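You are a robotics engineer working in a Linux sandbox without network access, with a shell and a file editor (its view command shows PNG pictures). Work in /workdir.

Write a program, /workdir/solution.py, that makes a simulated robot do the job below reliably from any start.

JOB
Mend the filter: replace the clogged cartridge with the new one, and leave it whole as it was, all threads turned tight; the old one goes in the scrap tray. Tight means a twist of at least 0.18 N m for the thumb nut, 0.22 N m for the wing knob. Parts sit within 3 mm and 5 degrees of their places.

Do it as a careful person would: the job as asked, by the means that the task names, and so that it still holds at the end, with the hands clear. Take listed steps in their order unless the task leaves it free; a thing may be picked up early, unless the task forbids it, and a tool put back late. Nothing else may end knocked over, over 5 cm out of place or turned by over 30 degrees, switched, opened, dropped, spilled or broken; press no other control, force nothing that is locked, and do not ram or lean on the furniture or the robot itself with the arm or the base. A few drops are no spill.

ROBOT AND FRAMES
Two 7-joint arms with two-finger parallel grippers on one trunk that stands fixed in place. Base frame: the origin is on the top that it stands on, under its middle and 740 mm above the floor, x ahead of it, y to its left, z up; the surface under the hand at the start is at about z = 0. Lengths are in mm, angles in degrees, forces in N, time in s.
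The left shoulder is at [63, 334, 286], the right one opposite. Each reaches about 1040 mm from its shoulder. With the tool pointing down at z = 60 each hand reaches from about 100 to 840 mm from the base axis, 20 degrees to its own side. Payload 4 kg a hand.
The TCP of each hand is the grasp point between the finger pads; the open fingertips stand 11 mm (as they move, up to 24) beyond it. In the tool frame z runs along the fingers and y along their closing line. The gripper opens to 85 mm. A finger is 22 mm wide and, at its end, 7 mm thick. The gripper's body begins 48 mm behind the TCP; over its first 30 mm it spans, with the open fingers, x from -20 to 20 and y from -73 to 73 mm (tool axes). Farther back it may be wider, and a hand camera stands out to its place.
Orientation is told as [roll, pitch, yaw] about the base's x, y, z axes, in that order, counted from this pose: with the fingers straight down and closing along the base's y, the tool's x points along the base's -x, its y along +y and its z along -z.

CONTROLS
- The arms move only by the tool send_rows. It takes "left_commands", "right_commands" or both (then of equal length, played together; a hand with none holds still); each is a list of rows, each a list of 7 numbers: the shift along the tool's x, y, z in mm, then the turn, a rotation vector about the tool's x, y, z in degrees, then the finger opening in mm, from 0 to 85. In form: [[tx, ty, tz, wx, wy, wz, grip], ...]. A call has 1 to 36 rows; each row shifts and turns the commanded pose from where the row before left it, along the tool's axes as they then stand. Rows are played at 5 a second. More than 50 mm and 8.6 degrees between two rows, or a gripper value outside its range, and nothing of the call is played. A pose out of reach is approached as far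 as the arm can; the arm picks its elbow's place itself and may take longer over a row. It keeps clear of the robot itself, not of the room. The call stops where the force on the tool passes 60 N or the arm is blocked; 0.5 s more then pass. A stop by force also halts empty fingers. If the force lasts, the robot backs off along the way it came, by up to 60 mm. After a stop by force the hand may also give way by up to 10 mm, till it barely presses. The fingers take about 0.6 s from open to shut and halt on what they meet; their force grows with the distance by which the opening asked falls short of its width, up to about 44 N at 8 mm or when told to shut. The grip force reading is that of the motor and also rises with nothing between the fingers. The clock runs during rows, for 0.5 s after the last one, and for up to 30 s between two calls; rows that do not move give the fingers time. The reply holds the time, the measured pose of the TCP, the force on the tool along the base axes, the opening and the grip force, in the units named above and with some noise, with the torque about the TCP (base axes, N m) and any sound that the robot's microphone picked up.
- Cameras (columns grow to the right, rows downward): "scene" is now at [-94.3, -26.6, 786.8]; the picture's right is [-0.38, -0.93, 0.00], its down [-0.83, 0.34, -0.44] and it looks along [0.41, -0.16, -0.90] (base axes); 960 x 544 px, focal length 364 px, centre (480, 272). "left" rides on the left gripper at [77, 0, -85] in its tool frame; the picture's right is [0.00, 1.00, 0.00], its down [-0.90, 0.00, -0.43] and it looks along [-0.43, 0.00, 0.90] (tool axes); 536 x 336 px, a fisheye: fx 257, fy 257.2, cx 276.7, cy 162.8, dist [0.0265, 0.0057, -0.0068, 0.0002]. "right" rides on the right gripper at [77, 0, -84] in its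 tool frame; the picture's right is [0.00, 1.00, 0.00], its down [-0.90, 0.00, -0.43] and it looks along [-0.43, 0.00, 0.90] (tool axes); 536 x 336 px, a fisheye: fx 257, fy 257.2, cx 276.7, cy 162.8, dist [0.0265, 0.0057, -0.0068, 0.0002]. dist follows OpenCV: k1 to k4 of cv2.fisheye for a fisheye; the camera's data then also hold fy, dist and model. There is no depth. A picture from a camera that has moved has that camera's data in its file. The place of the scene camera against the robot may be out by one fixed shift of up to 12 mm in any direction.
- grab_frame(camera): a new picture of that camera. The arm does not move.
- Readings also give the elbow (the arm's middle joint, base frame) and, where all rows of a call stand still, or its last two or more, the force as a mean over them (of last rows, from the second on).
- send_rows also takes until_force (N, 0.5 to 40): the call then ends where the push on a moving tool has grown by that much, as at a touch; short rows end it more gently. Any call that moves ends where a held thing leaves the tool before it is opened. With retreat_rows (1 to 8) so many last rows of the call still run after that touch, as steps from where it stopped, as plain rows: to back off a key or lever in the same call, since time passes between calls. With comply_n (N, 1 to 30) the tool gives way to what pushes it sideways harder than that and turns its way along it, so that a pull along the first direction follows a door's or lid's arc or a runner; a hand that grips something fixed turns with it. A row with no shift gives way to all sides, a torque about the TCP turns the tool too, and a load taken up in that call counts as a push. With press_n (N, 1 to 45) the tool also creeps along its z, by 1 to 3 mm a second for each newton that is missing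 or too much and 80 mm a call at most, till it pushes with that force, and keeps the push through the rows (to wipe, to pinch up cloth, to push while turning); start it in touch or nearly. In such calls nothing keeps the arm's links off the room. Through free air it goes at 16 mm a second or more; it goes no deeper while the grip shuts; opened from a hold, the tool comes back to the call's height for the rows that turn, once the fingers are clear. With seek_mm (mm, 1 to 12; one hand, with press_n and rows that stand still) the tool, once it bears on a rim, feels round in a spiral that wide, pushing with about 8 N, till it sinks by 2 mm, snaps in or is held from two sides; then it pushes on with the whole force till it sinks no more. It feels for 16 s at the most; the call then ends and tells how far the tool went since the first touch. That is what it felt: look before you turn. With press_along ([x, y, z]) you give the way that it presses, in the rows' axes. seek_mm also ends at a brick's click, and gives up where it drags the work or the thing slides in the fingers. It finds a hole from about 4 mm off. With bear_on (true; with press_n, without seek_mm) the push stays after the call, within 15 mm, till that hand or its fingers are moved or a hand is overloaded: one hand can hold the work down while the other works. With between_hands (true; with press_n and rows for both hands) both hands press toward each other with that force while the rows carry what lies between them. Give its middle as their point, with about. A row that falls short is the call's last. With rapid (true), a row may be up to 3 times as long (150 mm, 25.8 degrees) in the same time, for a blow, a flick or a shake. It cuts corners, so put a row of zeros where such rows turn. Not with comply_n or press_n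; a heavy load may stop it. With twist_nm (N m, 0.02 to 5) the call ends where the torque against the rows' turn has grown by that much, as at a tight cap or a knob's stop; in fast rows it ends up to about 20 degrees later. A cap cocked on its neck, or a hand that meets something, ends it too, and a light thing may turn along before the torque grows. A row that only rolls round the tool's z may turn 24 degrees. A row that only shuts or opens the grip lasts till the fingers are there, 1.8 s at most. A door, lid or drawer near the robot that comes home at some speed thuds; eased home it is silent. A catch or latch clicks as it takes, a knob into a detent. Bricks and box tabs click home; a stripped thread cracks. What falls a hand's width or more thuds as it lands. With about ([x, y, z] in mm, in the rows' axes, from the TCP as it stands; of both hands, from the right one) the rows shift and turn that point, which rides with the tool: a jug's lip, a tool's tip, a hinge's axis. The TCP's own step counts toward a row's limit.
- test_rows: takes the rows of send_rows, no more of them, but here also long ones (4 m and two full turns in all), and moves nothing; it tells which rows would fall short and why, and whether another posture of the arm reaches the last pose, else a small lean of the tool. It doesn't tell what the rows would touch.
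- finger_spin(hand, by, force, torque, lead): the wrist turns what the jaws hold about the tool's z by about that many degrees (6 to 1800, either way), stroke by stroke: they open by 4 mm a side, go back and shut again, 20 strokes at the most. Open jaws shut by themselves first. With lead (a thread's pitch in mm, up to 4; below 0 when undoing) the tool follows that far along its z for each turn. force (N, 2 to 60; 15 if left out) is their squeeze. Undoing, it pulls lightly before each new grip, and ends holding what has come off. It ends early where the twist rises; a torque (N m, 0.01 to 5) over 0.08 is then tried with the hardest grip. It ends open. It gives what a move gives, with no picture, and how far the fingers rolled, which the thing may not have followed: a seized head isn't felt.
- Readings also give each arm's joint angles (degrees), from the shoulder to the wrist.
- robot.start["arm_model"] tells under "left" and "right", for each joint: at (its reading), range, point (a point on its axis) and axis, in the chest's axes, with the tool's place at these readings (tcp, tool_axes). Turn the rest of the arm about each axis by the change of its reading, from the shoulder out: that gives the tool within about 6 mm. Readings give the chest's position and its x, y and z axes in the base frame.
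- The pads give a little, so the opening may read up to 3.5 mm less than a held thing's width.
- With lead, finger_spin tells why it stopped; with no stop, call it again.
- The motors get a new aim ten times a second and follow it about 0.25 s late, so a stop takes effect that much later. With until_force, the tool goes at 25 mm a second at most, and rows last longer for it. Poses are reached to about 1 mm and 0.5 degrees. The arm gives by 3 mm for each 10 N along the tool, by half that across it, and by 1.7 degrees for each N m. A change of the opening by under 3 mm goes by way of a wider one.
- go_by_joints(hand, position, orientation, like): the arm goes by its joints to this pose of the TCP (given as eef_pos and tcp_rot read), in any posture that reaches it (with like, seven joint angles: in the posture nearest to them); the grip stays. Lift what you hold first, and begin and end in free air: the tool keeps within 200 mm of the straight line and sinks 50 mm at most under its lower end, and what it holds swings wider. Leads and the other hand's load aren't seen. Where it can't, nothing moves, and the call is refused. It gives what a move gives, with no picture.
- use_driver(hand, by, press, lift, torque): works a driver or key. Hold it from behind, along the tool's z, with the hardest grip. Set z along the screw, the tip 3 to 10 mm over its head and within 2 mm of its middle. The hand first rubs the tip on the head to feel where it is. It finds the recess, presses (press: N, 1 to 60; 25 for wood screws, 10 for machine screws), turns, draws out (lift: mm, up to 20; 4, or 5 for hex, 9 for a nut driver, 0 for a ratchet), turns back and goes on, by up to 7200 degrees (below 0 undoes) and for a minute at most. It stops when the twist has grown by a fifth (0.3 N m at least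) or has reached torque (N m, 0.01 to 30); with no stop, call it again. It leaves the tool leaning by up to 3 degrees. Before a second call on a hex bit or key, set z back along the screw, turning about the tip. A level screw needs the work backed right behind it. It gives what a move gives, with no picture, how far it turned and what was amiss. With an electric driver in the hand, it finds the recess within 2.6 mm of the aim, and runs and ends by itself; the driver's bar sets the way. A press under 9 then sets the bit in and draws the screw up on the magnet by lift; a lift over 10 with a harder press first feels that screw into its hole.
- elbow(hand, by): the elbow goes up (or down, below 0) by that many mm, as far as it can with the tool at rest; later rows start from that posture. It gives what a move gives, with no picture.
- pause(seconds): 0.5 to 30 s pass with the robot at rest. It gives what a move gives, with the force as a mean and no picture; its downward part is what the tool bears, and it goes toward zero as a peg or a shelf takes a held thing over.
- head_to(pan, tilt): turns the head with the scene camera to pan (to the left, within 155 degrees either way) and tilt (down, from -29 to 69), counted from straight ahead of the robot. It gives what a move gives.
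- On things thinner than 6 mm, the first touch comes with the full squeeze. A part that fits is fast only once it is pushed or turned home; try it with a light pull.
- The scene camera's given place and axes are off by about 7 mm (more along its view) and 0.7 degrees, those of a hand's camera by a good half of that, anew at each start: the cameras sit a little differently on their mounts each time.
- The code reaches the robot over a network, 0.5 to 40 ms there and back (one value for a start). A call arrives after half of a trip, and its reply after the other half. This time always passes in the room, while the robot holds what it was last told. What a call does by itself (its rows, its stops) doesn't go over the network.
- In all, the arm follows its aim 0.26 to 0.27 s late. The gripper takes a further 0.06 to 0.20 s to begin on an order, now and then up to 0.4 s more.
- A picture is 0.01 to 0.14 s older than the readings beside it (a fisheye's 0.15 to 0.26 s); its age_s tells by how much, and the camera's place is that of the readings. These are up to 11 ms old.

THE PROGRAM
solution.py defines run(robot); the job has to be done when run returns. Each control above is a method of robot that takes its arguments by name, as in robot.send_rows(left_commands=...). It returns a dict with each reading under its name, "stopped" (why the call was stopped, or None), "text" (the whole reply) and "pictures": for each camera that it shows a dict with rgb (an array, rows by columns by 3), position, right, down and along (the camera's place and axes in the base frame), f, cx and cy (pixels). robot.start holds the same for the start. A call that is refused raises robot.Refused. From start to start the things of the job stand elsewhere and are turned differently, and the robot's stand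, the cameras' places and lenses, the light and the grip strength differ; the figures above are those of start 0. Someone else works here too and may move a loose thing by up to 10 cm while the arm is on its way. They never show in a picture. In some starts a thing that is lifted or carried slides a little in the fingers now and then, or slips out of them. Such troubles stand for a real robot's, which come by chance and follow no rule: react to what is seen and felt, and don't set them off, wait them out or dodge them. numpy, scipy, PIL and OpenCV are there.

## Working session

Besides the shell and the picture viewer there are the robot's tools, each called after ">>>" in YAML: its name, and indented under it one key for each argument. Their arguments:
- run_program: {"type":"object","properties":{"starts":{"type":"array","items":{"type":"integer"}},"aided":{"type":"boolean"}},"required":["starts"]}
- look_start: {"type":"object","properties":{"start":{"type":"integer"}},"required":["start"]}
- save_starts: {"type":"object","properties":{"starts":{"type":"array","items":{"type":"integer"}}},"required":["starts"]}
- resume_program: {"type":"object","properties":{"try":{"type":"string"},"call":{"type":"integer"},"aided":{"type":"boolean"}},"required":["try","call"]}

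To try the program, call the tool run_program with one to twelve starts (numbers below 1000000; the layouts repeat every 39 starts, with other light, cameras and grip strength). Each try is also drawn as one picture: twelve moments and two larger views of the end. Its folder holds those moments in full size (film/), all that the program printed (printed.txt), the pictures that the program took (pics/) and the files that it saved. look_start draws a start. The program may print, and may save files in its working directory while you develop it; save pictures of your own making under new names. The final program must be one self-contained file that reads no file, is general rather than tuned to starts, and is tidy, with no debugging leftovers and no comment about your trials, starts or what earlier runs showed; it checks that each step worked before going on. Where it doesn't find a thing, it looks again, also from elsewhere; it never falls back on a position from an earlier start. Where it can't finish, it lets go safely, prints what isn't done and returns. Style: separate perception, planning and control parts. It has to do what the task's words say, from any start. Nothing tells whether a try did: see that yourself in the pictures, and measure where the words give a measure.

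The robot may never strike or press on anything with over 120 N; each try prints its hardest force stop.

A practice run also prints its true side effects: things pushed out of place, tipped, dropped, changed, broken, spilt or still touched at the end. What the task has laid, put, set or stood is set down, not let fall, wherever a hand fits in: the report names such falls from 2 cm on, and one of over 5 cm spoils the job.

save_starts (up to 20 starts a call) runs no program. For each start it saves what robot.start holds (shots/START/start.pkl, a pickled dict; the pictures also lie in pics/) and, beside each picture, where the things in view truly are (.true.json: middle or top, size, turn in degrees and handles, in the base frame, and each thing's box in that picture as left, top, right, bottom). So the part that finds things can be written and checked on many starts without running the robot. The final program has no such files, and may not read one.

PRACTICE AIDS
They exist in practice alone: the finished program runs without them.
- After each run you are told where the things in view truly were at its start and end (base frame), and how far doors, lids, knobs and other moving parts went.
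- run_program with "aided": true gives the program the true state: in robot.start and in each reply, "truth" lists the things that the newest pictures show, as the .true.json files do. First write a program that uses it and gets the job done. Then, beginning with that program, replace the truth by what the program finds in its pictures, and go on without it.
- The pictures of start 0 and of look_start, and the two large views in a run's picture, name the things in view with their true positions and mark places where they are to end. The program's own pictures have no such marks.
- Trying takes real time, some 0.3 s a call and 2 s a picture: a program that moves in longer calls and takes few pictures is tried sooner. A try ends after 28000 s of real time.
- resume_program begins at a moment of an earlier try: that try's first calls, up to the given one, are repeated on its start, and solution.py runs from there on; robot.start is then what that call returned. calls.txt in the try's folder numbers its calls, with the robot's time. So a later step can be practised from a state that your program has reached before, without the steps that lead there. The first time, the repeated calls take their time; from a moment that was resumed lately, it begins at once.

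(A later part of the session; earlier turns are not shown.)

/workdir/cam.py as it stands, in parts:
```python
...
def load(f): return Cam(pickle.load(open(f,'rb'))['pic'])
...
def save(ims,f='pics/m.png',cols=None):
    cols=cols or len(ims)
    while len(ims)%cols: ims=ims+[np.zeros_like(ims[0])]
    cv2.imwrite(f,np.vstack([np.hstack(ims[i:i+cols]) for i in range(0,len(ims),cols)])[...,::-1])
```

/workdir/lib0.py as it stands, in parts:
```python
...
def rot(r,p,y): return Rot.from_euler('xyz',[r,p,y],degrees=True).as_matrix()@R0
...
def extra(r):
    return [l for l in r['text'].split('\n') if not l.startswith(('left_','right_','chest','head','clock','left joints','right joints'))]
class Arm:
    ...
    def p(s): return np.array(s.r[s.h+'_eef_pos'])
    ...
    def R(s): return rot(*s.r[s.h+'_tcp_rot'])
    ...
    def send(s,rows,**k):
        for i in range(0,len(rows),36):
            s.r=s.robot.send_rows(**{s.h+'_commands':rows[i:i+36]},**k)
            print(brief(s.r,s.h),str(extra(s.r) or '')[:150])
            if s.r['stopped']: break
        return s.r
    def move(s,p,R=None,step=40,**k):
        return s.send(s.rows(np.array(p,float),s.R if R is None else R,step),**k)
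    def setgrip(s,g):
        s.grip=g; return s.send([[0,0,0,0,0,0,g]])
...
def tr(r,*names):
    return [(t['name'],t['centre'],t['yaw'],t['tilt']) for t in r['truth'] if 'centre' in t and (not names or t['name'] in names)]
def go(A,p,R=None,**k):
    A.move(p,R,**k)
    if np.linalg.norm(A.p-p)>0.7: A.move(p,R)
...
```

>>> resume_program:
  try: "runs/016_start0"
  call: 344
  aided: true

```text
start 0: the program ran to its end; ended at 752 s after 56 calls; force stops 0; side effects: filter nut is still touched; picture: runs/017_start0/film.png
truly, at the start (base frame, mm): new cartridge middle [389.0, -147.0, 20.0], turned -105.0 degrees; filter bowl middle [215.0, 0.0, 72.0], turned -90.0 degrees; thumb nut middle [215.0, 0.0, 84.0], turned -90.0 degrees; wing knob middle [215.0, 0.0, 128.0], turned -90.0 degrees; clogged cartridge middle [215.0, 0.0, 55.0], turned -90.0 degrees; scrap tray top [270.0, -320.0, 4.0], turned -90.0 degrees; leaflet middle [579.0, -115.0, 133.0], turned -89.0 degrees; scrap tray middle [270.0, -320.0, 20.0], turned -90.0 degrees
truly, at the end (base frame, mm): new cartridge middle [216.0, 0.0, 55.0], turned -165.0 degrees; filter bowl middle [200.0, 159.0, 44.0], turned -90.0 degrees; thumb nut middle [215.0, 0.0, 84.0], turned -25.0 degrees; wing knob middle [329.0, 120.0, 12.0], turned -1.0 degrees; clogged cartridge middle [270.0, -319.0, 24.0], turned -30.0 degrees; scrap tray top [270.0, -320.0, 4.0], turned -90.0 degrees; scrap tray middle [270.0, -320.0, 20.0], turned -90.0 degrees; leaflet middle [579.0, -115.0, 133.0], turned -89.0 degrees
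83.2 -0.01 37.9  | 83.3 0.0 24.7  | 84.0 0.05 24.7  | 85.1 0.05 24.7  | 86.0 0.15 24.7  | 87.3 0.14 24.3  | 88.1 0.11 24.3  | 89.4 0.31 24.0  | 90.3 0.2 24.0  | 91.1 0.09 24.0  | 91.9 0.01 23.8  | 92.8 -0.02 23.8  | [('thumb nut', [215.0, 0.0, 84.0], -19.0, 0)]
92.3 0.35 23.8  | [('thumb nut', [215.0, 0.0, 84.0], -19.0, 0)]
91.7 0.12 23.8  | 90.7 0.4 24.3  | 89.8 0.23 24.3  | 88.7 0.49 24.3  | [('thumb nut', [215.0, 0.0, 84.0], -22.0, 0)]
87.8 0.4 24.3  | 86.9 0.51 24.3  | 86.1 0.42 24.3  | 85.0 0.56 24.4  | [('thumb nut', [215.0, 0.0, 84.0], -23.0, 0)]
83.9 0.47 24.4  | 82.7 0.46 24.4  | 81.9 0.43 24.4  | 80.7 0.46 24.8  | [('thumb nut', [215.0, 0.0, 84.0], -24.0, 0)]
79.8 0.45 24.8  | 78.8 0.27 24.8  | 77.9 0.36 24.8  | 76.6 0.23 25.1  | [('thumb nut', [215.0, 0.0, 84.0], -24.0, 0)]
75.6 0.23 25.1  | 74.5 0.26 25.1  | 73.3 0.36 25.1  | 72.7 0.38 25.1  | [('thumb nut', [215.0, 0.0, 84.0], -25.0, 0)]
71.4 0.31 25.1  | 68.6 0.25 25.4  | 65.4 0.2 25.4  | 62.2 0.18 25.4  | [('thumb nut', [215.0, 0.0, 84.0], -25.0, 0)]
58.8 0.04 25.0  | 55.8 -0.19 25.0  | 52.9 -0.22 24.7  | 49.7 -0.25 24.7  | [('thumb nut', [215.0, 0.0, 84.0], -25.0, 0)]
46.6 -0.32 23.9  | 43.9 -0.11 23.5  | 41.7 0.29 23.5  | 39.0 0.39 23.9  | [('thumb nut', [215.0, 0.0, 84.0], -25.0, 0)]
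36.0 0.5 24.2  |
```

```bash
cd /workdir; cat > exp.py <<'E'
def run(robot):
    A=Arm(robot,'left'); A.grip=0
    NAME='wing knob'
    hold=[[0,0,0,0,0,0,0]]*3
    def step(d):
        r=robot.send_rows(left_commands=[[0,0,0,0,0,d,0]]+hold); A.r=r
        print(r['left_tcp_rot'][2],r['left_wrist_torque'][2],extra(r) or '',end=' | ')
        return r['left_wrist_torque'][2]
    def yaw():
        r=robot.grab_frame(camera='left'); print('TRUE',tr(r,NAME)[0][2])
    for i in range(12): step(-1)
    yaw()
    for goal in (0.3,0.45):
        for i in range(30):
            if step(1)>goal: break
        yaw()
        A.setgrip(40); yaw(); A.setgrip(0)
        for i in range(12): step(-1)
        yaw()
    for i in range(30):
        step(1.5)
    yaw()
E
cat lib0.py exp.py > solution.py
```

```text
(no output)
```

>>> resume_program:
  try: "runs/005_start0"
  call: 19
  aided: true

```text
start 0: the program ran to its end; ended at 195 s after 138 calls; force stops 0; side effects: filter knob is still touched; picture: runs/018_start0/film.png
truly, at the start (base frame, mm): new cartridge middle [389.0, -147.0, 20.0], turned -105.0 degrees; filter bowl middle [215.0, 0.0, 72.0], turned -90.0 degrees; thumb nut middle [215.0, 0.0, 84.0], turned -90.0 degrees; wing knob middle [215.0, 0.0, 128.0], turned -90.0 degrees; clogged cartridge middle [215.0, 0.0, 55.0], turned -90.0 degrees; scrap tray top [270.0, -320.0, 4.0], turned -90.0 degrees; leaflet middle [579.0, -115.0, 133.0], turned -89.0 degrees; scrap tray middle [270.0, -320.0, 20.0], turned -90.0 degrees
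truly, at the end (base frame, mm): new cartridge middle [389.0, -147.0, 20.0], turned -105.0 degrees; filter bowl middle [215.0, 0.0, 72.0], turned -90.0 degrees; thumb nut middle [215.0, 0.0, 84.0], turned -90.0 degrees; wing knob middle [215.0, 0.0, 128.0], turned -119.0 degrees; clogged cartridge middle [215.0, 0.0, 55.0], turned -90.0 degrees; scrap tray top [270.0, -320.0, 4.0], turned -90.0 degrees; scrap tray middle [270.0, -320.0, 20.0], turned -90.0 degrees; leaflet middle [579.0, -115.0, 133.0], turned -89.0 degrees
-88.8 0.0  | -87.8 -0.1  | -86.8 -0.04  | -85.8 -0.02  | -84.8 -0.06  | -83.8 0.0  | -82.8 -0.01  | -81.8 -0.07  | -80.9 -0.02  | -79.8 0.0  | -78.8 -0.05  | -77.8 -0.03  | TRUE -79.0
-78.6 0.05  | -79.4 -0.02  | -80.6 -0.01  | -81.5 -0.02  | -82.5 0.06  | -83.8 0.06  | -84.6 0.12  | -85.5 0.08  | -86.3 0.03  | -87.7 0.1  | -88.5 0.03  | -89.8 0.05  | -90.6 0.05  | -91.5 0.03  | -92.6 0.07  | -93.5 -0.02  | -94.5 0.19  | -95.6 0.04  | -96.5 0.06  | -97.3 0.11  | -98.7 0.11  | -99.6 0.04  | -100.5 -0.01  | -101.6 0.22  | -102.4 0.03  | -103.6 -0.02  | -104.5 0.14  | -105.5 0.18  | -106.5 0.21  | -107.4 0.08  | TRUE -102.0
t=79.0 p=215.1 0.1 143.0 r=0.3 -0.2 -108.0 F=-0.8 0.7 -0.3 T=-0.04 0.01 0.0 gap=41.1 gf=0.1 q7=168.2  
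TRUE -102.0
t=80.2 p=215.1 0.1 143.0 r=0.3 -0.2 -108.0 F=-0.2 -1.2 -0.1 T=0.06 0.05 -0.01 gap=20.0 gf=43.9 q7=168.3  
-107.2 0.02  | -106.1 -0.16  | -104.9 -0.12  | -103.9 -0.15  | -103.0 -0.16  | -102.1 -0.09  | -101.1 0.0  | -100.1 0.04  | -99.2 -0.08  | -97.9 -0.11  | -97.0 -0.13  | -95.9 0.02  | TRUE -90.0
-96.7 0.01  | -97.5 0.07  | -98.3 0.13  | -99.7 0.11  | -100.5 0.09  | -101.7 0.11  | -102.5 0.1  | -103.4 0.07  | -104.7 0.11  | -105.6 -0.08  | -106.6 0.0  | -107.6 0.09  | -108.6 0.04  | -109.6 0.01  | -110.6 0.03  | -111.7 0.01  | -112.8 -0.14  | -113.6 -0.11  | -114.5 0.11  | -115.6 0.2  | -116.5 -0.01  | -117.6 0.07  | -118.6 0.03  | -119.4 0.08  | -120.5 0.27  | -121.5 0.11  | -122.5 0.15  | -123.4 -0.02  | -124.5 0.21  | -125.4 0.07  | TRUE -102.0
t=137.6 p=214.3 -1.3 144.1 r=0.3 0.1 -125.9 F=-0.5 1.0 0.0 T=0.03 0.01 0.04 gap=40.8 gf=0.1 q7=175.4  
TRUE -102.0
t=138.7 p=214.1 -1.2 144.0 r=0.2 0.1 -125.9 F=-0.8 -0.4 1.0 T=0.05 -0.17 -0.02 gap=18.5 gf=43.8 q7=175.4  
-124.9 0.0  | -123.9 0.0  | -122.9 -0.14  | -121.9 0.0  | -120.9 -0.07  | -119.9 -0.08  | -118.9 -0.06  | -117.9 0.01  | -117.0 -0.02  | -116.0 -0.09  | -115.1 0.04  | -114.0 0.12  | TRUE -92.0
-115.1 0.06  | -116.6 0.05  | -118.0 0.02  | -119.6 0.05  | -121.0 0.01  | -122.5 0.21  | -123.9 -0.02  | -125.4 0.24  | -126.9 0.2  | -128.2 0.1  | -129.8 0.01  | -131.3 0.29  | -132.8 0.12  | -134.3 0.43  | -135.8 0.25  | -137.4 0.32  | -138.9 0.13  | -140.3 0.3  | -140.6 0.27  | -141.0 0.13  | -141.2 0.12  | -141.4 0.12  | -141.4 0.09  | -141.8 0.33  | -142.1 0.13  | -142.4 0.26  | -142.6 0.32  | -143.1 0.34  | -143.2 0.31  | -143.5 0.33  | TRUE -119.0
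```

```bash
cd /workdir; cat > exp.py <<'E'
def run(robot):
    A=Arm(robot,'left'); A.grip=62
    NAME='wing knob'
    A.setgrip(62)
    A.send([[0,0,0,0,0,-18,62]]*10)
    A.move([215,0,170],step=10)
    A.send([[0,0,0,0,0,18,62]]*5)
    go(A,[215,0,142],rot(0,0,0),step=5)
    A.setgrip(0)
    hold=[[0,0,0,0,0,0,0]]*3
    def step(d):
        r=robot.send_rows(left_commands=[[0,0,0,0,0,d,0]]+hold); A.r=r
        T=[r['left_wrist_torque'][2]]+[robot.pause(seconds=0.5)['left_wrist_torque'][2] for k in range(3)]
        print(r['left_tcp_rot'][2],T,r['left_finger_gap'],extra(r) or '',end=' | ')
        return np.mean(T)
    def yaw():
        r=robot.grab_frame(camera='left'); print('TRUE',tr(r,NAME)[0][2])
    for i in range(3): step(-3)
    yaw()
    for i in range(22):
        t=step(3)
        if i%3==2: yaw()
        if t>0.4: break
    yaw()
    A.setgrip(56); yaw(); A.setgrip(0)
    for i in range(5): step(-2)
    yaw()
    for i in range(20):
        t=step(6)
        if i%3==2: yaw()
        if 'crack' in A.r['text'] or t>1.6: break
    yaw()
E
cat lib0.py exp.py > solution.py
```

```text
(no output)
```

>>> resume_program:
  try: "runs/005_start0"
  call: 18
  aided: true

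```text
start 0: the program ran to its end; ended at 232 s after 205 calls; force stops 0; side effects: filter knob is still touched; picture: runs/019_start0/film.png
truly, at the start (base frame, mm): new cartridge middle [389.0, -147.0, 20.0], turned -105.0 degrees; filter bowl middle [215.0, 0.0, 72.0], turned -90.0 degrees; thumb nut middle [215.0, 0.0, 84.0], turned -90.0 degrees; wing knob middle [215.0, 0.0, 128.0], turned -90.0 degrees; clogged cartridge middle [215.0, 0.0, 55.0], turned -90.0 degrees; scrap tray top [270.0, -320.0, 4.0], turned -90.0 degrees; leaflet middle [579.0, -115.0, 133.0], turned -89.0 degrees; scrap tray middle [270.0, -320.0, 20.0], turned -90.0 degrees
truly, at the end (base frame, mm): new cartridge middle [389.0, -147.0, 20.0], turned -105.0 degrees; filter bowl middle [215.0, 0.0, 72.0], turned -90.0 degrees; thumb nut middle [215.0, 0.0, 84.0], turned -90.0 degrees; wing knob middle [215.0, 0.0, 128.0], turned -120.0 degrees; clogged cartridge middle [215.0, 0.0, 55.0], turned -90.0 degrees; scrap tray top [270.0, -320.0, 4.0], turned -90.0 degrees; scrap tray middle [270.0, -320.0, 20.0], turned -90.0 degrees; leaflet middle [579.0, -115.0, 133.0], turned -89.0 degrees
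0.03, -0.05] 46.1  | 6.2 [-0.07, -0.05, -0.01, -0.07] 46.1  | 9.0 [-0.06, -0.02, -0.01, 0.02] 46.1  | TRUE -81.0
6.4 [0.02, 0.08, 0.04, 0.01] 46.1  | 3.4 [0.12, 0.02, 0.08, 0.03] 46.1  | 0.5 [0.08, 0.06, 0.04, 0.06] 46.1  | TRUE -90.0
-2.5 [0.1, 0.12, 0.01, 0.11] 46.1  | -5.4 [0.11, 0.11, 0.1, 0.05] 46.1  | -8.5 [0.1, 0.04, 0.11, 0.06] 46.1  | TRUE -99.0
-11.5 [0.0, -0.09, 0.07, -0.1] 46.1  | -14.6 [0.02, 0.14, -0.11, 0.06] 46.1  | -17.7 [-0.08, -0.14, -0.26, 0.02] 46.1  | TRUE -107.0
-20.7 [0.16, 0.03, -0.12, 0.05] 46.1  | -23.5 [0.28, 0.03, 0.19, 0.04] 46.1  | -26.5 [0.16, -0.03, 0.08, 0.16] 46.1  | TRUE -115.0
-29.3 [0.44, 0.23, 0.29, 0.24] 46.1  | -32.5 [0.54, 0.12, -0.02, 0.25] 46.1  | -35.4 [0.05, 0.28, 0.34, 0.29] 46.1  | TRUE -123.0
-38.1 [0.58, 0.01, -0.14, 0.44] 46.1  | -41.1 [0.51, 0.52, 0.39, 0.33] 46.1  | TRUE -128.0
t=120.3 p=215.6 -0.8 142.2 r=-0.1 0.0 -41.8 F=0.0 -0.3 0.8 T=0.0 -0.03 0.01 gap=56.5 gf=0.1 q7=144.2  
TRUE -128.0
t=121.8 p=215.6 -0.6 142.2 r=-0.2 0.0 -41.7 F=-1.8 -0.4 1.4 T=0.13 -0.13 -0.13 gap=46.1 gf=43.6 q7=144.2  
-39.9 [-0.25, -0.2, -0.21, -0.18] 46.1  | -38.3 [-0.03, -0.12, -0.03, 0.06] 46.1  | -36.2 [-0.38, -0.35, -0.31, -0.43] 46.1  | -34.3 [-0.28, 0.17, 0.02, -0.29] 46.1  | -32.4 [-0.14, -0.1, 0.22, -0.06] 46.1  | TRUE -123.0
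-37.0 [0.09, -0.07, -0.12, -0.14] 46.1  | -43.2 [0.23, 0.48, -0.25, 0.3] 46.1  | -48.8 [0.64, 0.54, 0.23, 0.53] 46.1  | TRUE -136.0
-54.9 [0.54, 0.61, 0.02, -0.02] 46.5  | -61.1 [0.08, 0.19, 0.18, -0.3] 46.5  | -67.4 [-0.11, 0.16, 0.05, -0.38] 45.8  | TRUE -142.0
-73.9 [0.19, -0.38, -0.14, -0.5] 45.3  | -80.4 [-0.65, -0.22, -0.79, -0.4] 43.6  | -87.4 [-0.67, -0.53, -0.64, -0.51] 27.6  | TRUE -127.0
-92.4 [-0.22, -0.25, -0.24, -0.29] 18.6  | -97.1 [0.39, 0.31, 0.07, 0.03] 18.6  | -103.3 [0.26, 0.13, 0.31, 0.2] 19.0  | TRUE -120.0
-109.0 [0.4, 0.22, 0.23, 0.28] 19.7  | -115.1 [0.22, -0.08, 0.15, 0.1] 19.9  | -121.5 [0.26, 0.21, -0.08, -0.07] 19.9  | TRUE -121.0
-127.6 [0.15, 0.17, -0.14, -0.04] 19.6  | -133.6 [-0.13, -0.15, -0.15, -0.1] 19.6  | -140.0 [-0.04, -0.16, -0.15, -0.21] 19.0  | TRUE -121.0
-140.5 [-0.03, 0.04, -0.06, -0.14] 19.0 ['left hand out of reach, approached as far as the arm can: row 1 (row 1: joint 6, 7 at its end (1 is at the shoulder); short by 1.0 mm and 5.0 degrees)'] | -140.7 [-0.06, -0.2, -0.23, -0.03] 19.0 ['left hand out of reach, approached as far as the arm can: row 1 (row 1: joint 6, 7 at its end (1 is at the shoulder); short by 1.0 mm and 6.0 degrees)'] | TRUE -120.0
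```

```bash
cd /workdir; d=$(ls -d runs/* | tail -1); sed -n 7,14p $d/printed.txt | cut -c1-400
```

```text
t=30.8 p=214.7 0.1 141.8 r=-0.4 0.0 0.1 F=0.5 -0.4 0.1 T=0.04 -0.01 -0.08 gap=46.1 gf=43.4 q7=108.5  
3.3 [-0.08, -0.03, -0.03, -0.05] 46.1  | 6.2 [-0.07, -0.05, -0.01, -0.07] 46.1  | 9.0 [-0.06, -0.02, -0.01, 0.02] 46.1  | TRUE -81.0
6.4 [0.02, 0.08, 0.04, 0.01] 46.1  | 3.4 [0.12, 0.02, 0.08, 0.03] 46.1  | 0.5 [0.08, 0.06, 0.04, 0.06] 46.1  | TRUE -90.0
-2.5 [0.1, 0.12, 0.01, 0.11] 46.1  | -5.4 [0.11, 0.11, 0.1, 0.05] 46.1  | -8.5 [0.1, 0.04, 0.11, 0.06] 46.1  | TRUE -99.0
-11.5 [0.0, -0.09, 0.07, -0.1] 46.1  | -14.6 [0.02, 0.14, -0.11, 0.06] 46.1  | -17.7 [-0.08, -0.14, -0.26, 0.02] 46.1  | TRUE -107.0
-20.7 [0.16, 0.03, -0.12, 0.05] 46.1  | -23.5 [0.28, 0.03, 0.19, 0.04] 46.1  | -26.5 [0.16, -0.03, 0.08, 0.16] 46.1  | TRUE -115.0
-29.3 [0.44, 0.23, 0.29, 0.24] 46.1  | -32.5 [0.54, 0.12, -0.02, 0.25] 46.1  | -35.4 [0.05, 0.28, 0.34, 0.29] 46.1  | TRUE -123.0
-38.1 [0.58, 0.01, -0.14, 0.44] 46.1  | -41.1 [0.51, 0.52, 0.39, 0.33] 46.1  | TRUE -128.0
```

```bash
cd /workdir; cat > exp.py <<'E'
def run(robot):
    A=Arm(robot,'left'); A.grip=0
    NAME='wing knob'
    def turn(d,n,**k):
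        r=robot.send_rows(left_commands=[[0,0,0,0,0,d,0]]*n,**k); A.r=r
        print(d,k,r['left_tcp_rot'][2],r['left_wrist_torque'][2],r['left_finger_gap'],'STOP' if r['stopped'] else '',r.get('heard',''),end=' | ')
        return r
    def yaw():
        r=robot.grab_frame(camera='left'); print('TRUE',tr(r,NAME)[0][2])
    for d in (2,6):
      for tw in (0.1,0.2,0.3,0.4,0.5):
        turn(-5,int((25-A.r['left_tcp_rot'][2])/5))
        turn(d,int(72/d),twist_nm=tw); yaw()
    A.setgrip(56); A.setgrip(0)
    for tw in (0.5,0.4,0.3,0.2):
        turn(-1,3,twist_nm=tw); yaw()
E
cat lib0.py exp.py > solution.py; sed -n 19,26p runs/019_start0/calls.txt | tr '\n' ';'
```

```text
19 21.1 s send_rows;20 23.9 s send_rows;21 25.0 s send_rows;22 26.7 s send_rows;23 28.4 s send_rows;24 29.2 s send_rows;25 30.8 s send_rows;26 32.2 s send_rows;
```

>>> resume_program:
  try: "runs/019_start0"
  call: 25
  aided: true

```text
start 0: the program ran to its end; ended at 104 s after 40 calls; force stops 0; side effects: filter knob is still touched; picture: runs/020_start0/film.png
truly, at the start (base frame, mm): new cartridge middle [389.0, -147.0, 20.0], turned -105.0 degrees; filter bowl middle [215.0, 0.0, 72.0], turned -90.0 degrees; thumb nut middle [215.0, 0.0, 84.0], turned -90.0 degrees; wing knob middle [215.0, 0.0, 128.0], turned -90.0 degrees; clogged cartridge middle [215.0, 0.0, 55.0], turned -90.0 degrees; scrap tray top [270.0, -320.0, 4.0], turned -90.0 degrees; leaflet middle [579.0, -115.0, 133.0], turned -89.0 degrees; scrap tray middle [270.0, -320.0, 20.0], turned -90.0 degrees
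truly, at the end (base frame, mm): new cartridge middle [389.0, -147.0, 20.0], turned -105.0 degrees; filter bowl middle [215.0, 0.0, 72.0], turned -90.0 degrees; thumb nut middle [215.0, 0.0, 84.0], turned -90.0 degrees; wing knob middle [215.0, 0.0, 128.0], turned -109.0 degrees; clogged cartridge middle [215.0, 0.0, 55.0], turned -90.0 degrees; scrap tray top [270.0, -320.0, 4.0], turned -90.0 degrees; scrap tray middle [270.0, -320.0, 20.0], turned -90.0 degrees; leaflet middle [579.0, -115.0, 133.0], turned -89.0 degrees
-5 {} 20.2 0.0 46.0   | 2 {'twist_nm': 0.1} 5.0 -0.07 46.0 STOP  | TRUE -85.0
-5 {} 25.1 0.01 46.0   | 2 {'twist_nm': 0.2} -5.3 -0.05 46.0 STOP  | TRUE -95.0
-5 {} 25.0 -0.04 46.0   | 2 {'twist_nm': 0.3} -15.3 0.04 46.0 STOP  | TRUE -105.0
-5 {} 24.9 0.0 46.0   | 2 {'twist_nm': 0.4} -21.9 -0.34 46.0 STOP  | TRUE -111.0
-5 {} 23.6 -0.01 46.0   | 2 {'twist_nm': 0.5} -30.7 0.05 46.0 STOP  | TRUE -119.0
-5 {} 24.7 -0.04 46.0   | 6 {'twist_nm': 0.1} 6.8 -0.07 46.0 STOP  | TRUE -82.0
-5 {} 21.7 -0.01 46.0   | 6 {'twist_nm': 0.2} -7.0 -0.01 46.0 STOP  | TRUE -96.0
-5 {} 23.1 -0.01 46.0   | 6 {'twist_nm': 0.3} -16.1 -0.13 46.0 STOP  | TRUE -105.0
-5 {} 24.1 0.0 46.0   | 6 {'twist_nm': 0.4} -23.3 -0.03 46.0 STOP  | TRUE -112.0
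-5 {} 22.1 0.01 46.0   | 6 {'twist_nm': 0.5} -28.5 -0.03 46.0 STOP  | TRUE -117.0
t=97.5 p=214.7 -0.3 141.3 r=0.1 0.1 -28.2 F=0.1 -0.1 -0.1 T=0.01 0.0 0.03 gap=56.4 gf=0.0 q7=128.5  
t=99.2 p=214.7 -0.1 141.3 r=0.1 0.1 -28.2 F=-0.4 0.7 1.9 T=0.42 -0.2 0.14 gap=45.9 gf=44.1 q7=128.5  
-1 {'twist_nm': 0.5} -25.6 -0.07 45.9   | TRUE -115.0
-1 {'twist_nm': 0.4} -22.6 0.03 45.9   | TRUE -113.0
-1 {'twist_nm': 0.3} -19.4 -0.07 45.9   | TRUE -110.0
-1 {'twist_nm': 0.2} -18.6 -0.01 45.9 STOP  | TRUE -109.0
```

```bash
cd /workdir; for d in runs/*; do echo $d $(stat -c %y $d/printed.txt 2>/dev/null| cut -c12-19) $(tail -1 $d/calls.txt 2>/dev/null) $(ls $d/pics | wc -l); done; ls -l --time-style=full-iso runs/020_start0/pics | tail -5
```

```text
runs/002_start1 6
runs/004_start0 18:16:53 20 19.5 s grab_frame 24
runs/005_start0 18:19:28 31 34.9 s grab_frame 14
runs/006_start0 18:29:07 30 276.6 s grab_frame 16
runs/007_start0 18:34:11 138 206.1 s grab_frame 34
runs/008_start0 18:40:50 177 251.6 s send_rows 22
runs/009_start0 18:51:19 198 751.2 s grab_frame 18
runs/010_start0 18:56:35 194 454.4 s grab_frame 8
runs/011_start0 18:59:34 239 501.1 s send_rows 24
runs/012_start0 19:03:42 259 536.3 s send_rows 18
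runs/013_start0 19:07:14 260 529.1 s grab_frame 20
runs/014_start0 19:10:15 22 25.0 s send_rows 6
runs/015_start0 19:12:32 260 535.1 s grab_frame 20
runs/016_start0 19:18:06 348 682.9 s grab_frame 36
runs/017_start0 19:24:56 400 752.0 s send_rows 22
runs/018_start0 19:32:39 157 195.1 s grab_frame 18
runs/019_start0 19:42:32 223 231.7 s grab_frame 32
runs/020_start0 19:49:10 65 104.4 s grab_frame 28
-rw-r--r-- 1 agent agent 217282 1970-01-01 00:00:00.000000000 +0000 078_left.png
-rw-r--r-- 1 agent agent    271 1970-01-01 00:00:00.000000000 +0000 080_left.json
-rw-r--r-- 1 agent agent 214582 1970-01-01 00:00:00.000000000 +0000 080_left.png
-rw-r--r-- 1 agent agent    270 1970-01-01 00:00:00.000000000 +0000 082_left.json
-rw-r--r-- 1 agent agent 213583 1970-01-01 00:00:00.000000000 +0000 082_left.png
```

```bash
cd /workdir; cat > tri.py <<'E'
from cam import *
def ray(c,u):
    x=(np.array(u,float)-c.c)/[c.fx,c.fy]
    if c.k is None: d=np.r_[x,1]
    else:
        td=np.hypot(*x); t=td
        for _ in range(10): t2=t*t; t=td/(1+t2*(c.k[0]+t2*(c.k[1]+t2*(c.k[2]+t2*c.k[3]))))
        d=np.r_[x/td*np.sin(t),np.cos(t)]
    d=c.R.T@d; return d/np.linalg.norm(d)
def tri(obs):
    A=0;b=0
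    for c,u in obs:
        d=ray(c,u); M=np.eye(3)-np.outer(d,d); A=A+M; b=b+M@c.p
    return np.linalg.solve(A,b).round(1)
def onz(c,u,z):
    d=ray(c,u); return (c.p+d*(z-c.p[2])/d[2]).round(1)
E
python3 - <<'E'
from tri import *
L=lambda n:load(f'runs/004_start0/{n}.pkl')
a2,a3,a4,a5=L('a2'),L('a3'),L('a4'),L('a5')
m=lambda x,y,c,r:((x-c*857.6)/1.6,(y-r*537)/1.6)
print('plate corner a',tri([(a3,m(1056,715,1,1)),(a4,m(150,1292,0,2)),(a5,m(1036,1358,1,2))]))
print('plate corner b',tri([(a3,m(1054,803,1,1)),(a4,m(155,1393,0,2)),(a5,m(1063,1428,1,2))]))
print('pole foot',tri([(a3,m(955,775,1,1)),(a4,m(45,1352,0,2)),(a5,m(945,1402,1,2))]))
print('bolt',tri([(a2,m(540,657,0,1)),(a3,m(1220,632,1,1)),(a4,m(353,1175,0,2)),(a5,m(1198,1204,1,2))]))
print('bolt',tri([(a3,m(1373,632,1,1)),(a4,m(537,1175,0,2)),(a5,m(1394,1204,1,2))]), onz(a2,m(331,657,0,1),8))
print('corner',onz(a2,m(313,638,0,1),4),onz(a2,m(559,638,0,1),4),onz(a4,m(335,1153,0,2),4),onz(a4,m(556,1153,0,2),4))
print('barb',tri([(a3,m(1297,587,1,1)),(a4,m(445,1118,0,2)),(a2,m(588,745,0,1))]))
print('base',onz(a4,m(210,1290,0,2),0),onz(a4,m(150,1217,0,2),0))
E
python3 -c "
from PIL import Image
a=Image.open('runs/004_start0/s5.png').crop((150,200,480,420)).resize((660,440),Image.LANCZOS)
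b=Image.open('shots/4/pics/000_scene.png').crop((700,60,960,260)).resize((572,440),Image.LANCZOS)
W=Image.new('RGB',(1232,440));W.paste(a,(0,0));W.paste(b,(660,0));W.save('pics/m.png')"
```

```text
plate corner a [67.9 24.9 83.5]
plate corner b [ 67.1 -23.8 103.3]
pole foot [-20.1  -2.9 102.3]
bolt [160.3  63.6   4.7]
bolt [267.2  65.3   8.4] [160.7 -64.8   8. ]
corner [148.6 -76.6   4. ] [149.1  72.6   4. ] [149.9  80.1   4. ] [279.8  80.8   4. ]
barb [214.4  95.8  12.3]
base [48.5 -5.   0. ] [ 6.  51.8  0. ]
```

View /workdir/pics/m.png

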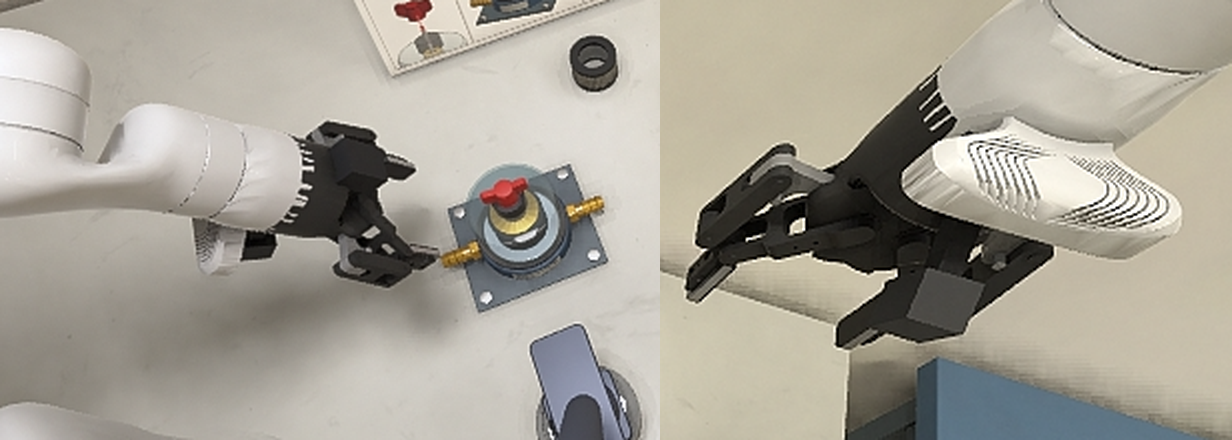

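```bash
cd /workdir && ls && cat lib0.py && cat cam.py && cat kin.py && cat tri.py && cat mont.py
```

```text
cam.py
exp.py
kin.py
lib0.py
mont.py
pics
runs
shots
solution.py
start0
tab.py
tri.py
import numpy as np, pickle
from scipy.spatial.transform import Rotation as Rot
from PIL import Image
R0=np.diag([-1.,1,-1])
def rot(r,p,y): return Rot.from_euler('xyz',[r,p,y],degrees=True).as_matrix()@R0
def brief(r,h):
    c=lambda v:' '.join(map(str,v))
    return f"t={r['clock']} p={c(r[h+'_eef_pos'])} r={c(r[h+'_tcp_rot'])} F={c(r[h+'_contact_force'])} T={c(r[h+'_wrist_torque'])} gap={r[h+'_finger_gap']} gf={r[h+'_gripper_force']} q7={r[h+'_joint angles'][6]} {'STOP' if r['stopped'] else ''}"
def extra(r):
    return [l for l in r['text'].split('\n') if not l.startswith(('left_','right_','chest','head','clock','left joints','right joints'))]
class Arm:
    def __init__(s,robot,h):
        s.robot=robot; s.h=h; s.r=robot.start; s.grip=85.; s.n=0
    @property
    def p(s): return np.array(s.r[s.h+'_eef_pos'])
    @property
    def R(s): return rot(*s.r[s.h+'_tcp_rot'])
    def rows(s,p,R,step=40,ang=8):
        p0,Rc=s.p,s.R
        w=Rot.from_matrix(Rc.T@R).as_rotvec()
        n=int(max(1,np.ceil(np.linalg.norm(p-p0)/step),np.ceil(np.degrees(np.linalg.norm(w))/ang)))
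        out=[]
        for i in range(n):
            t=Rc.T@(p-p0)/n
            out.append([*map(float,t),*map(float,np.degrees(w)/n),float(s.grip)])
            Rc=Rc@Rot.from_rotvec(w/n).as_matrix()
        return out
    def send(s,rows,**k):
        for i in range(0,len(rows),36):
            s.r=s.robot.send_rows(**{s.h+'_commands':rows[i:i+36]},**k)
            print(brief(s.r,s.h),str(extra(s.r) or '')[:150])
            if s.r['stopped']: break
        return s.r
    def move(s,p,R=None,step=40,**k):
        return s.send(s.rows(np.array(p,float),s.R if R is None else R,step),**k)
    def setgrip(s,g):
        s.grip=g; return s.send([[0,0,0,0,0,0,g]])
    def call(s,name,**k):
        s.r=getattr(s.robot,name)(**k); print(name,k,brief(s.r,s.h),extra(s.r)); return s.r
    def snap(s,name,cam=None):
        cam=cam or s.h
        r=s.robot.grab_frame(camera=cam)
        pic=r['pictures'][cam]
        pickle.dump({'pic':pic,'r':{k:v for k,v in r.items() if k!='pictures'}},open(name+'.pkl','wb'))
        Image.fromarray(np.asarray(pic['rgb'])).save(name+'.png')
        return pic
def truth(r,name):
    for t in r['truth']:
        if t['name']==name and 'centre' in t: return t
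def tr(r,*names):
    return [(t['name'],t['centre'],t['yaw'],t['tilt']) for t in r['truth'] if 'centre' in t and (not names or t['name'] in names)]
def go(A,p,R=None,**k):
    A.move(p,R,**k)
    if np.linalg.norm(A.p-p)>0.7: A.move(p,R)
def allt(robot,*n):
    r=robot.grab_frame(camera='left');print(tr(r,*n))
def lean(yaw,t): return rot(0,0,yaw)@Rot.from_euler('y',t,degrees=True).as_matrix()
import numpy as np, cv2, pickle
class Cam:
    def __init__(s,pic):
        s.p=np.array(pic['position'],float); s.R=np.array([pic['right'],pic['down'],pic['along']],float)
        s.fx=pic['f']; s.fy=pic.get('fy',pic['f']); s.c=np.array([pic['cx'],pic['cy']]); s.k=pic.get('dist') if pic.get('model')=='fisheye' else None
        s.rgb=np.asarray(pic['rgb'])
    def proj(s,P):
        X=(np.asarray(P,float)-s.p)@s.R.T
        if s.k is None: return X[...,:2]/X[...,2:]*[s.fx,s.fy]+s.c
        r=np.hypot(X[...,0],X[...,1])+1e-9; t=np.arctan2(r,X[...,2]); t2=t*t
        td=t*(1+t2*(s.k[0]+t2*(s.k[1]+t2*(s.k[2]+t2*s.k[3]))))
        return X[...,:2]*(td/r)[...,None]*[s.fx,s.fy]+s.c
def load(f): return Cam(pickle.load(open(f,'rb'))['pic'])
def circ(c,r,z,n=90):
    a=np.linspace(0,2*np.pi,n); return np.c_[c[0]+r*np.cos(a),c[1]+r*np.sin(a),np.full(n,z)]
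def zoom(cam,P,half=60,k=5,curves=(),gamma=1.0):
    u=np.round(cam.proj(P)).astype(int)
    im=cv2.copyMakeBorder(cam.rgb,half,half,half,half,cv2.BORDER_CONSTANT)[u[1]:u[1]+2*half,u[0]:u[0]+2*half]
    im=(255*(im/255.)**gamma).astype(np.uint8)
    im=cv2.resize(im,None,fx=k,fy=k,interpolation=cv2.INTER_CUBIC)
    for C in curves:
        q=(cam.proj(C)-u+half+.5)*k-.5
        for x in q[::2]: cv2.circle(im,(int(round(x[0])),int(round(x[1]))),1,(0,255,0),-1)
    return im
def save(ims,f='pics/m.png',cols=None):
    cols=cols or len(ims)
    while len(ims)%cols: ims=ims+[np.zeros_like(ims[0])]
    cv2.imwrite(f,np.vstack([np.hstack(ims[i:i+cols]) for i in range(0,len(ims),cols)])[...,::-1])
import numpy as np, pickle, re
from scipy.spatial.transform import Rotation as Rot
R0=np.diag([-1.,1,-1])
def rot(r,p,y): return Rot.from_euler('xyz',[r,p,y],degrees=True).as_matrix()@R0
class Kin:
    def __init__(s,start,h):
        m=start['arm_model'][h]; C=np.array(start['chest axes']).T; o=np.array(start['chest position'])
        s.q0=np.radians(m['at']); s.lim=np.radians(m['range']); s.P=np.array(m['point'])@C.T+o; s.A=np.array(m['axis'])@C.T
        s.A/=np.linalg.norm(s.A,axis=1)[:,None]
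        s.tcp=C@m['tcp']+o; s.R=C@np.array(m['tool_axes']).T
    def fk(s,q):
        R=np.eye(3); t=np.zeros(3); P=[];A=[]
        for i in range(7):
            p=R@s.P[i]+t; a=R@s.A[i]; P.append(p);A.append(a)
            Q=Rot.from_rotvec(a*(q[i]-s.q0[i])).as_matrix()
            R=Q@R; t=Q@(t-p)+p
        return R@s.tcp+t,R@s.R,np.array(P),np.array(A)
    def follow(s,q,p,R,n=20):
        p0,Ra,_,_=s.fk(q); w=Rot.from_matrix(R@Ra.T).as_rotvec()
        for k in range(1,n+3):
            f=min(1,k/n); pt=p0+(p-p0)*f; Rt=Rot.from_rotvec(w*f).as_matrix()@Ra
            pc,Rc,P,A=s.fk(q)
            J=np.vstack([np.cross(A,pc-P).T/1000,A.T])
            e=np.r_[(pt-pc)/1000,Rot.from_matrix(Rt@Rc.T).as_rotvec()]
            q=q+J.T@np.linalg.solve(J@J.T+1e-6*np.eye(6),e)
        return q
if __name__=='__main__':
    st=pickle.load(open('shots/0/start.pkl','rb')); K=Kin(st,'left')
    q=K.q0
    for f in ('runs/004_start0/printed.txt','runs/005_start0/printed.txt'):
      q=K.q0
      for l in open(f):
        m=re.search(r'p=(\[.*?\]) r=(\[.*?\]).*q=(\[.*?\])',l)
        if not m or not l.startswith('send'): continue
        p,r,qq=[np.array(eval(x)) for x in m.groups()]
        q2=K.follow(q,p,rot(*r))
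        if np.abs(np.degrees(q)-qq).max()>3: print(p,r,'fk err',(K.fk(np.radians(qq))[0]-p).round(1),'dq',(qq-np.degrees(q2)).round(1))
        q=np.radians(qq)
    for s in range(0,39,3):
        st=pickle.load(open(f'shots/{s}/start.pkl','rb')); print(s,st['left_joint angles'],st['right_joint angles'],st['chest position'])
from cam import *
def ray(c,u):
    x=(np.array(u,float)-c.c)/[c.fx,c.fy]
    if c.k is None: d=np.r_[x,1]
    else:
        td=np.hypot(*x); t=td
        for _ in range(10): t2=t*t; t=td/(1+t2*(c.k[0]+t2*(c.k[1]+t2*(c.k[2]+t2*c.k[3]))))
        d=np.r_[x/td*np.sin(t),np.cos(t)]
    d=c.R.T@d; return d/np.linalg.norm(d)
def tri(obs):
    A=0;b=0
    for c,u in obs:
        d=ray(c,u); M=np.eye(3)-np.outer(d,d); A=A+M; b=b+M@c.p
    return np.linalg.solve(A,b).round(1)
def onz(c,u,z):
    d=ray(c,u); return (c.p+d*(z-c.p[2])/d[2]).round(1)
import sys
from PIL import Image
def mont(files,out,cols=2,scale=1.5):
    ims=[Image.open(f).convert('RGB') for f in files]
    w,h=int(536*scale),int(336*scale)
    W=Image.new('RGB',(w*cols,h*((len(ims)+cols-1)//cols)))
    for i,m in enumerate(ims): W.paste(m.resize((w,h),Image.LANCZOS),((i%cols)*w,(i//cols)*h))
    W.save(out)
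if __name__=='__main__':
    mont(sys.argv[3:],'pics/m.png',int(sys.argv[1]),float(sys.argv[2]))
```

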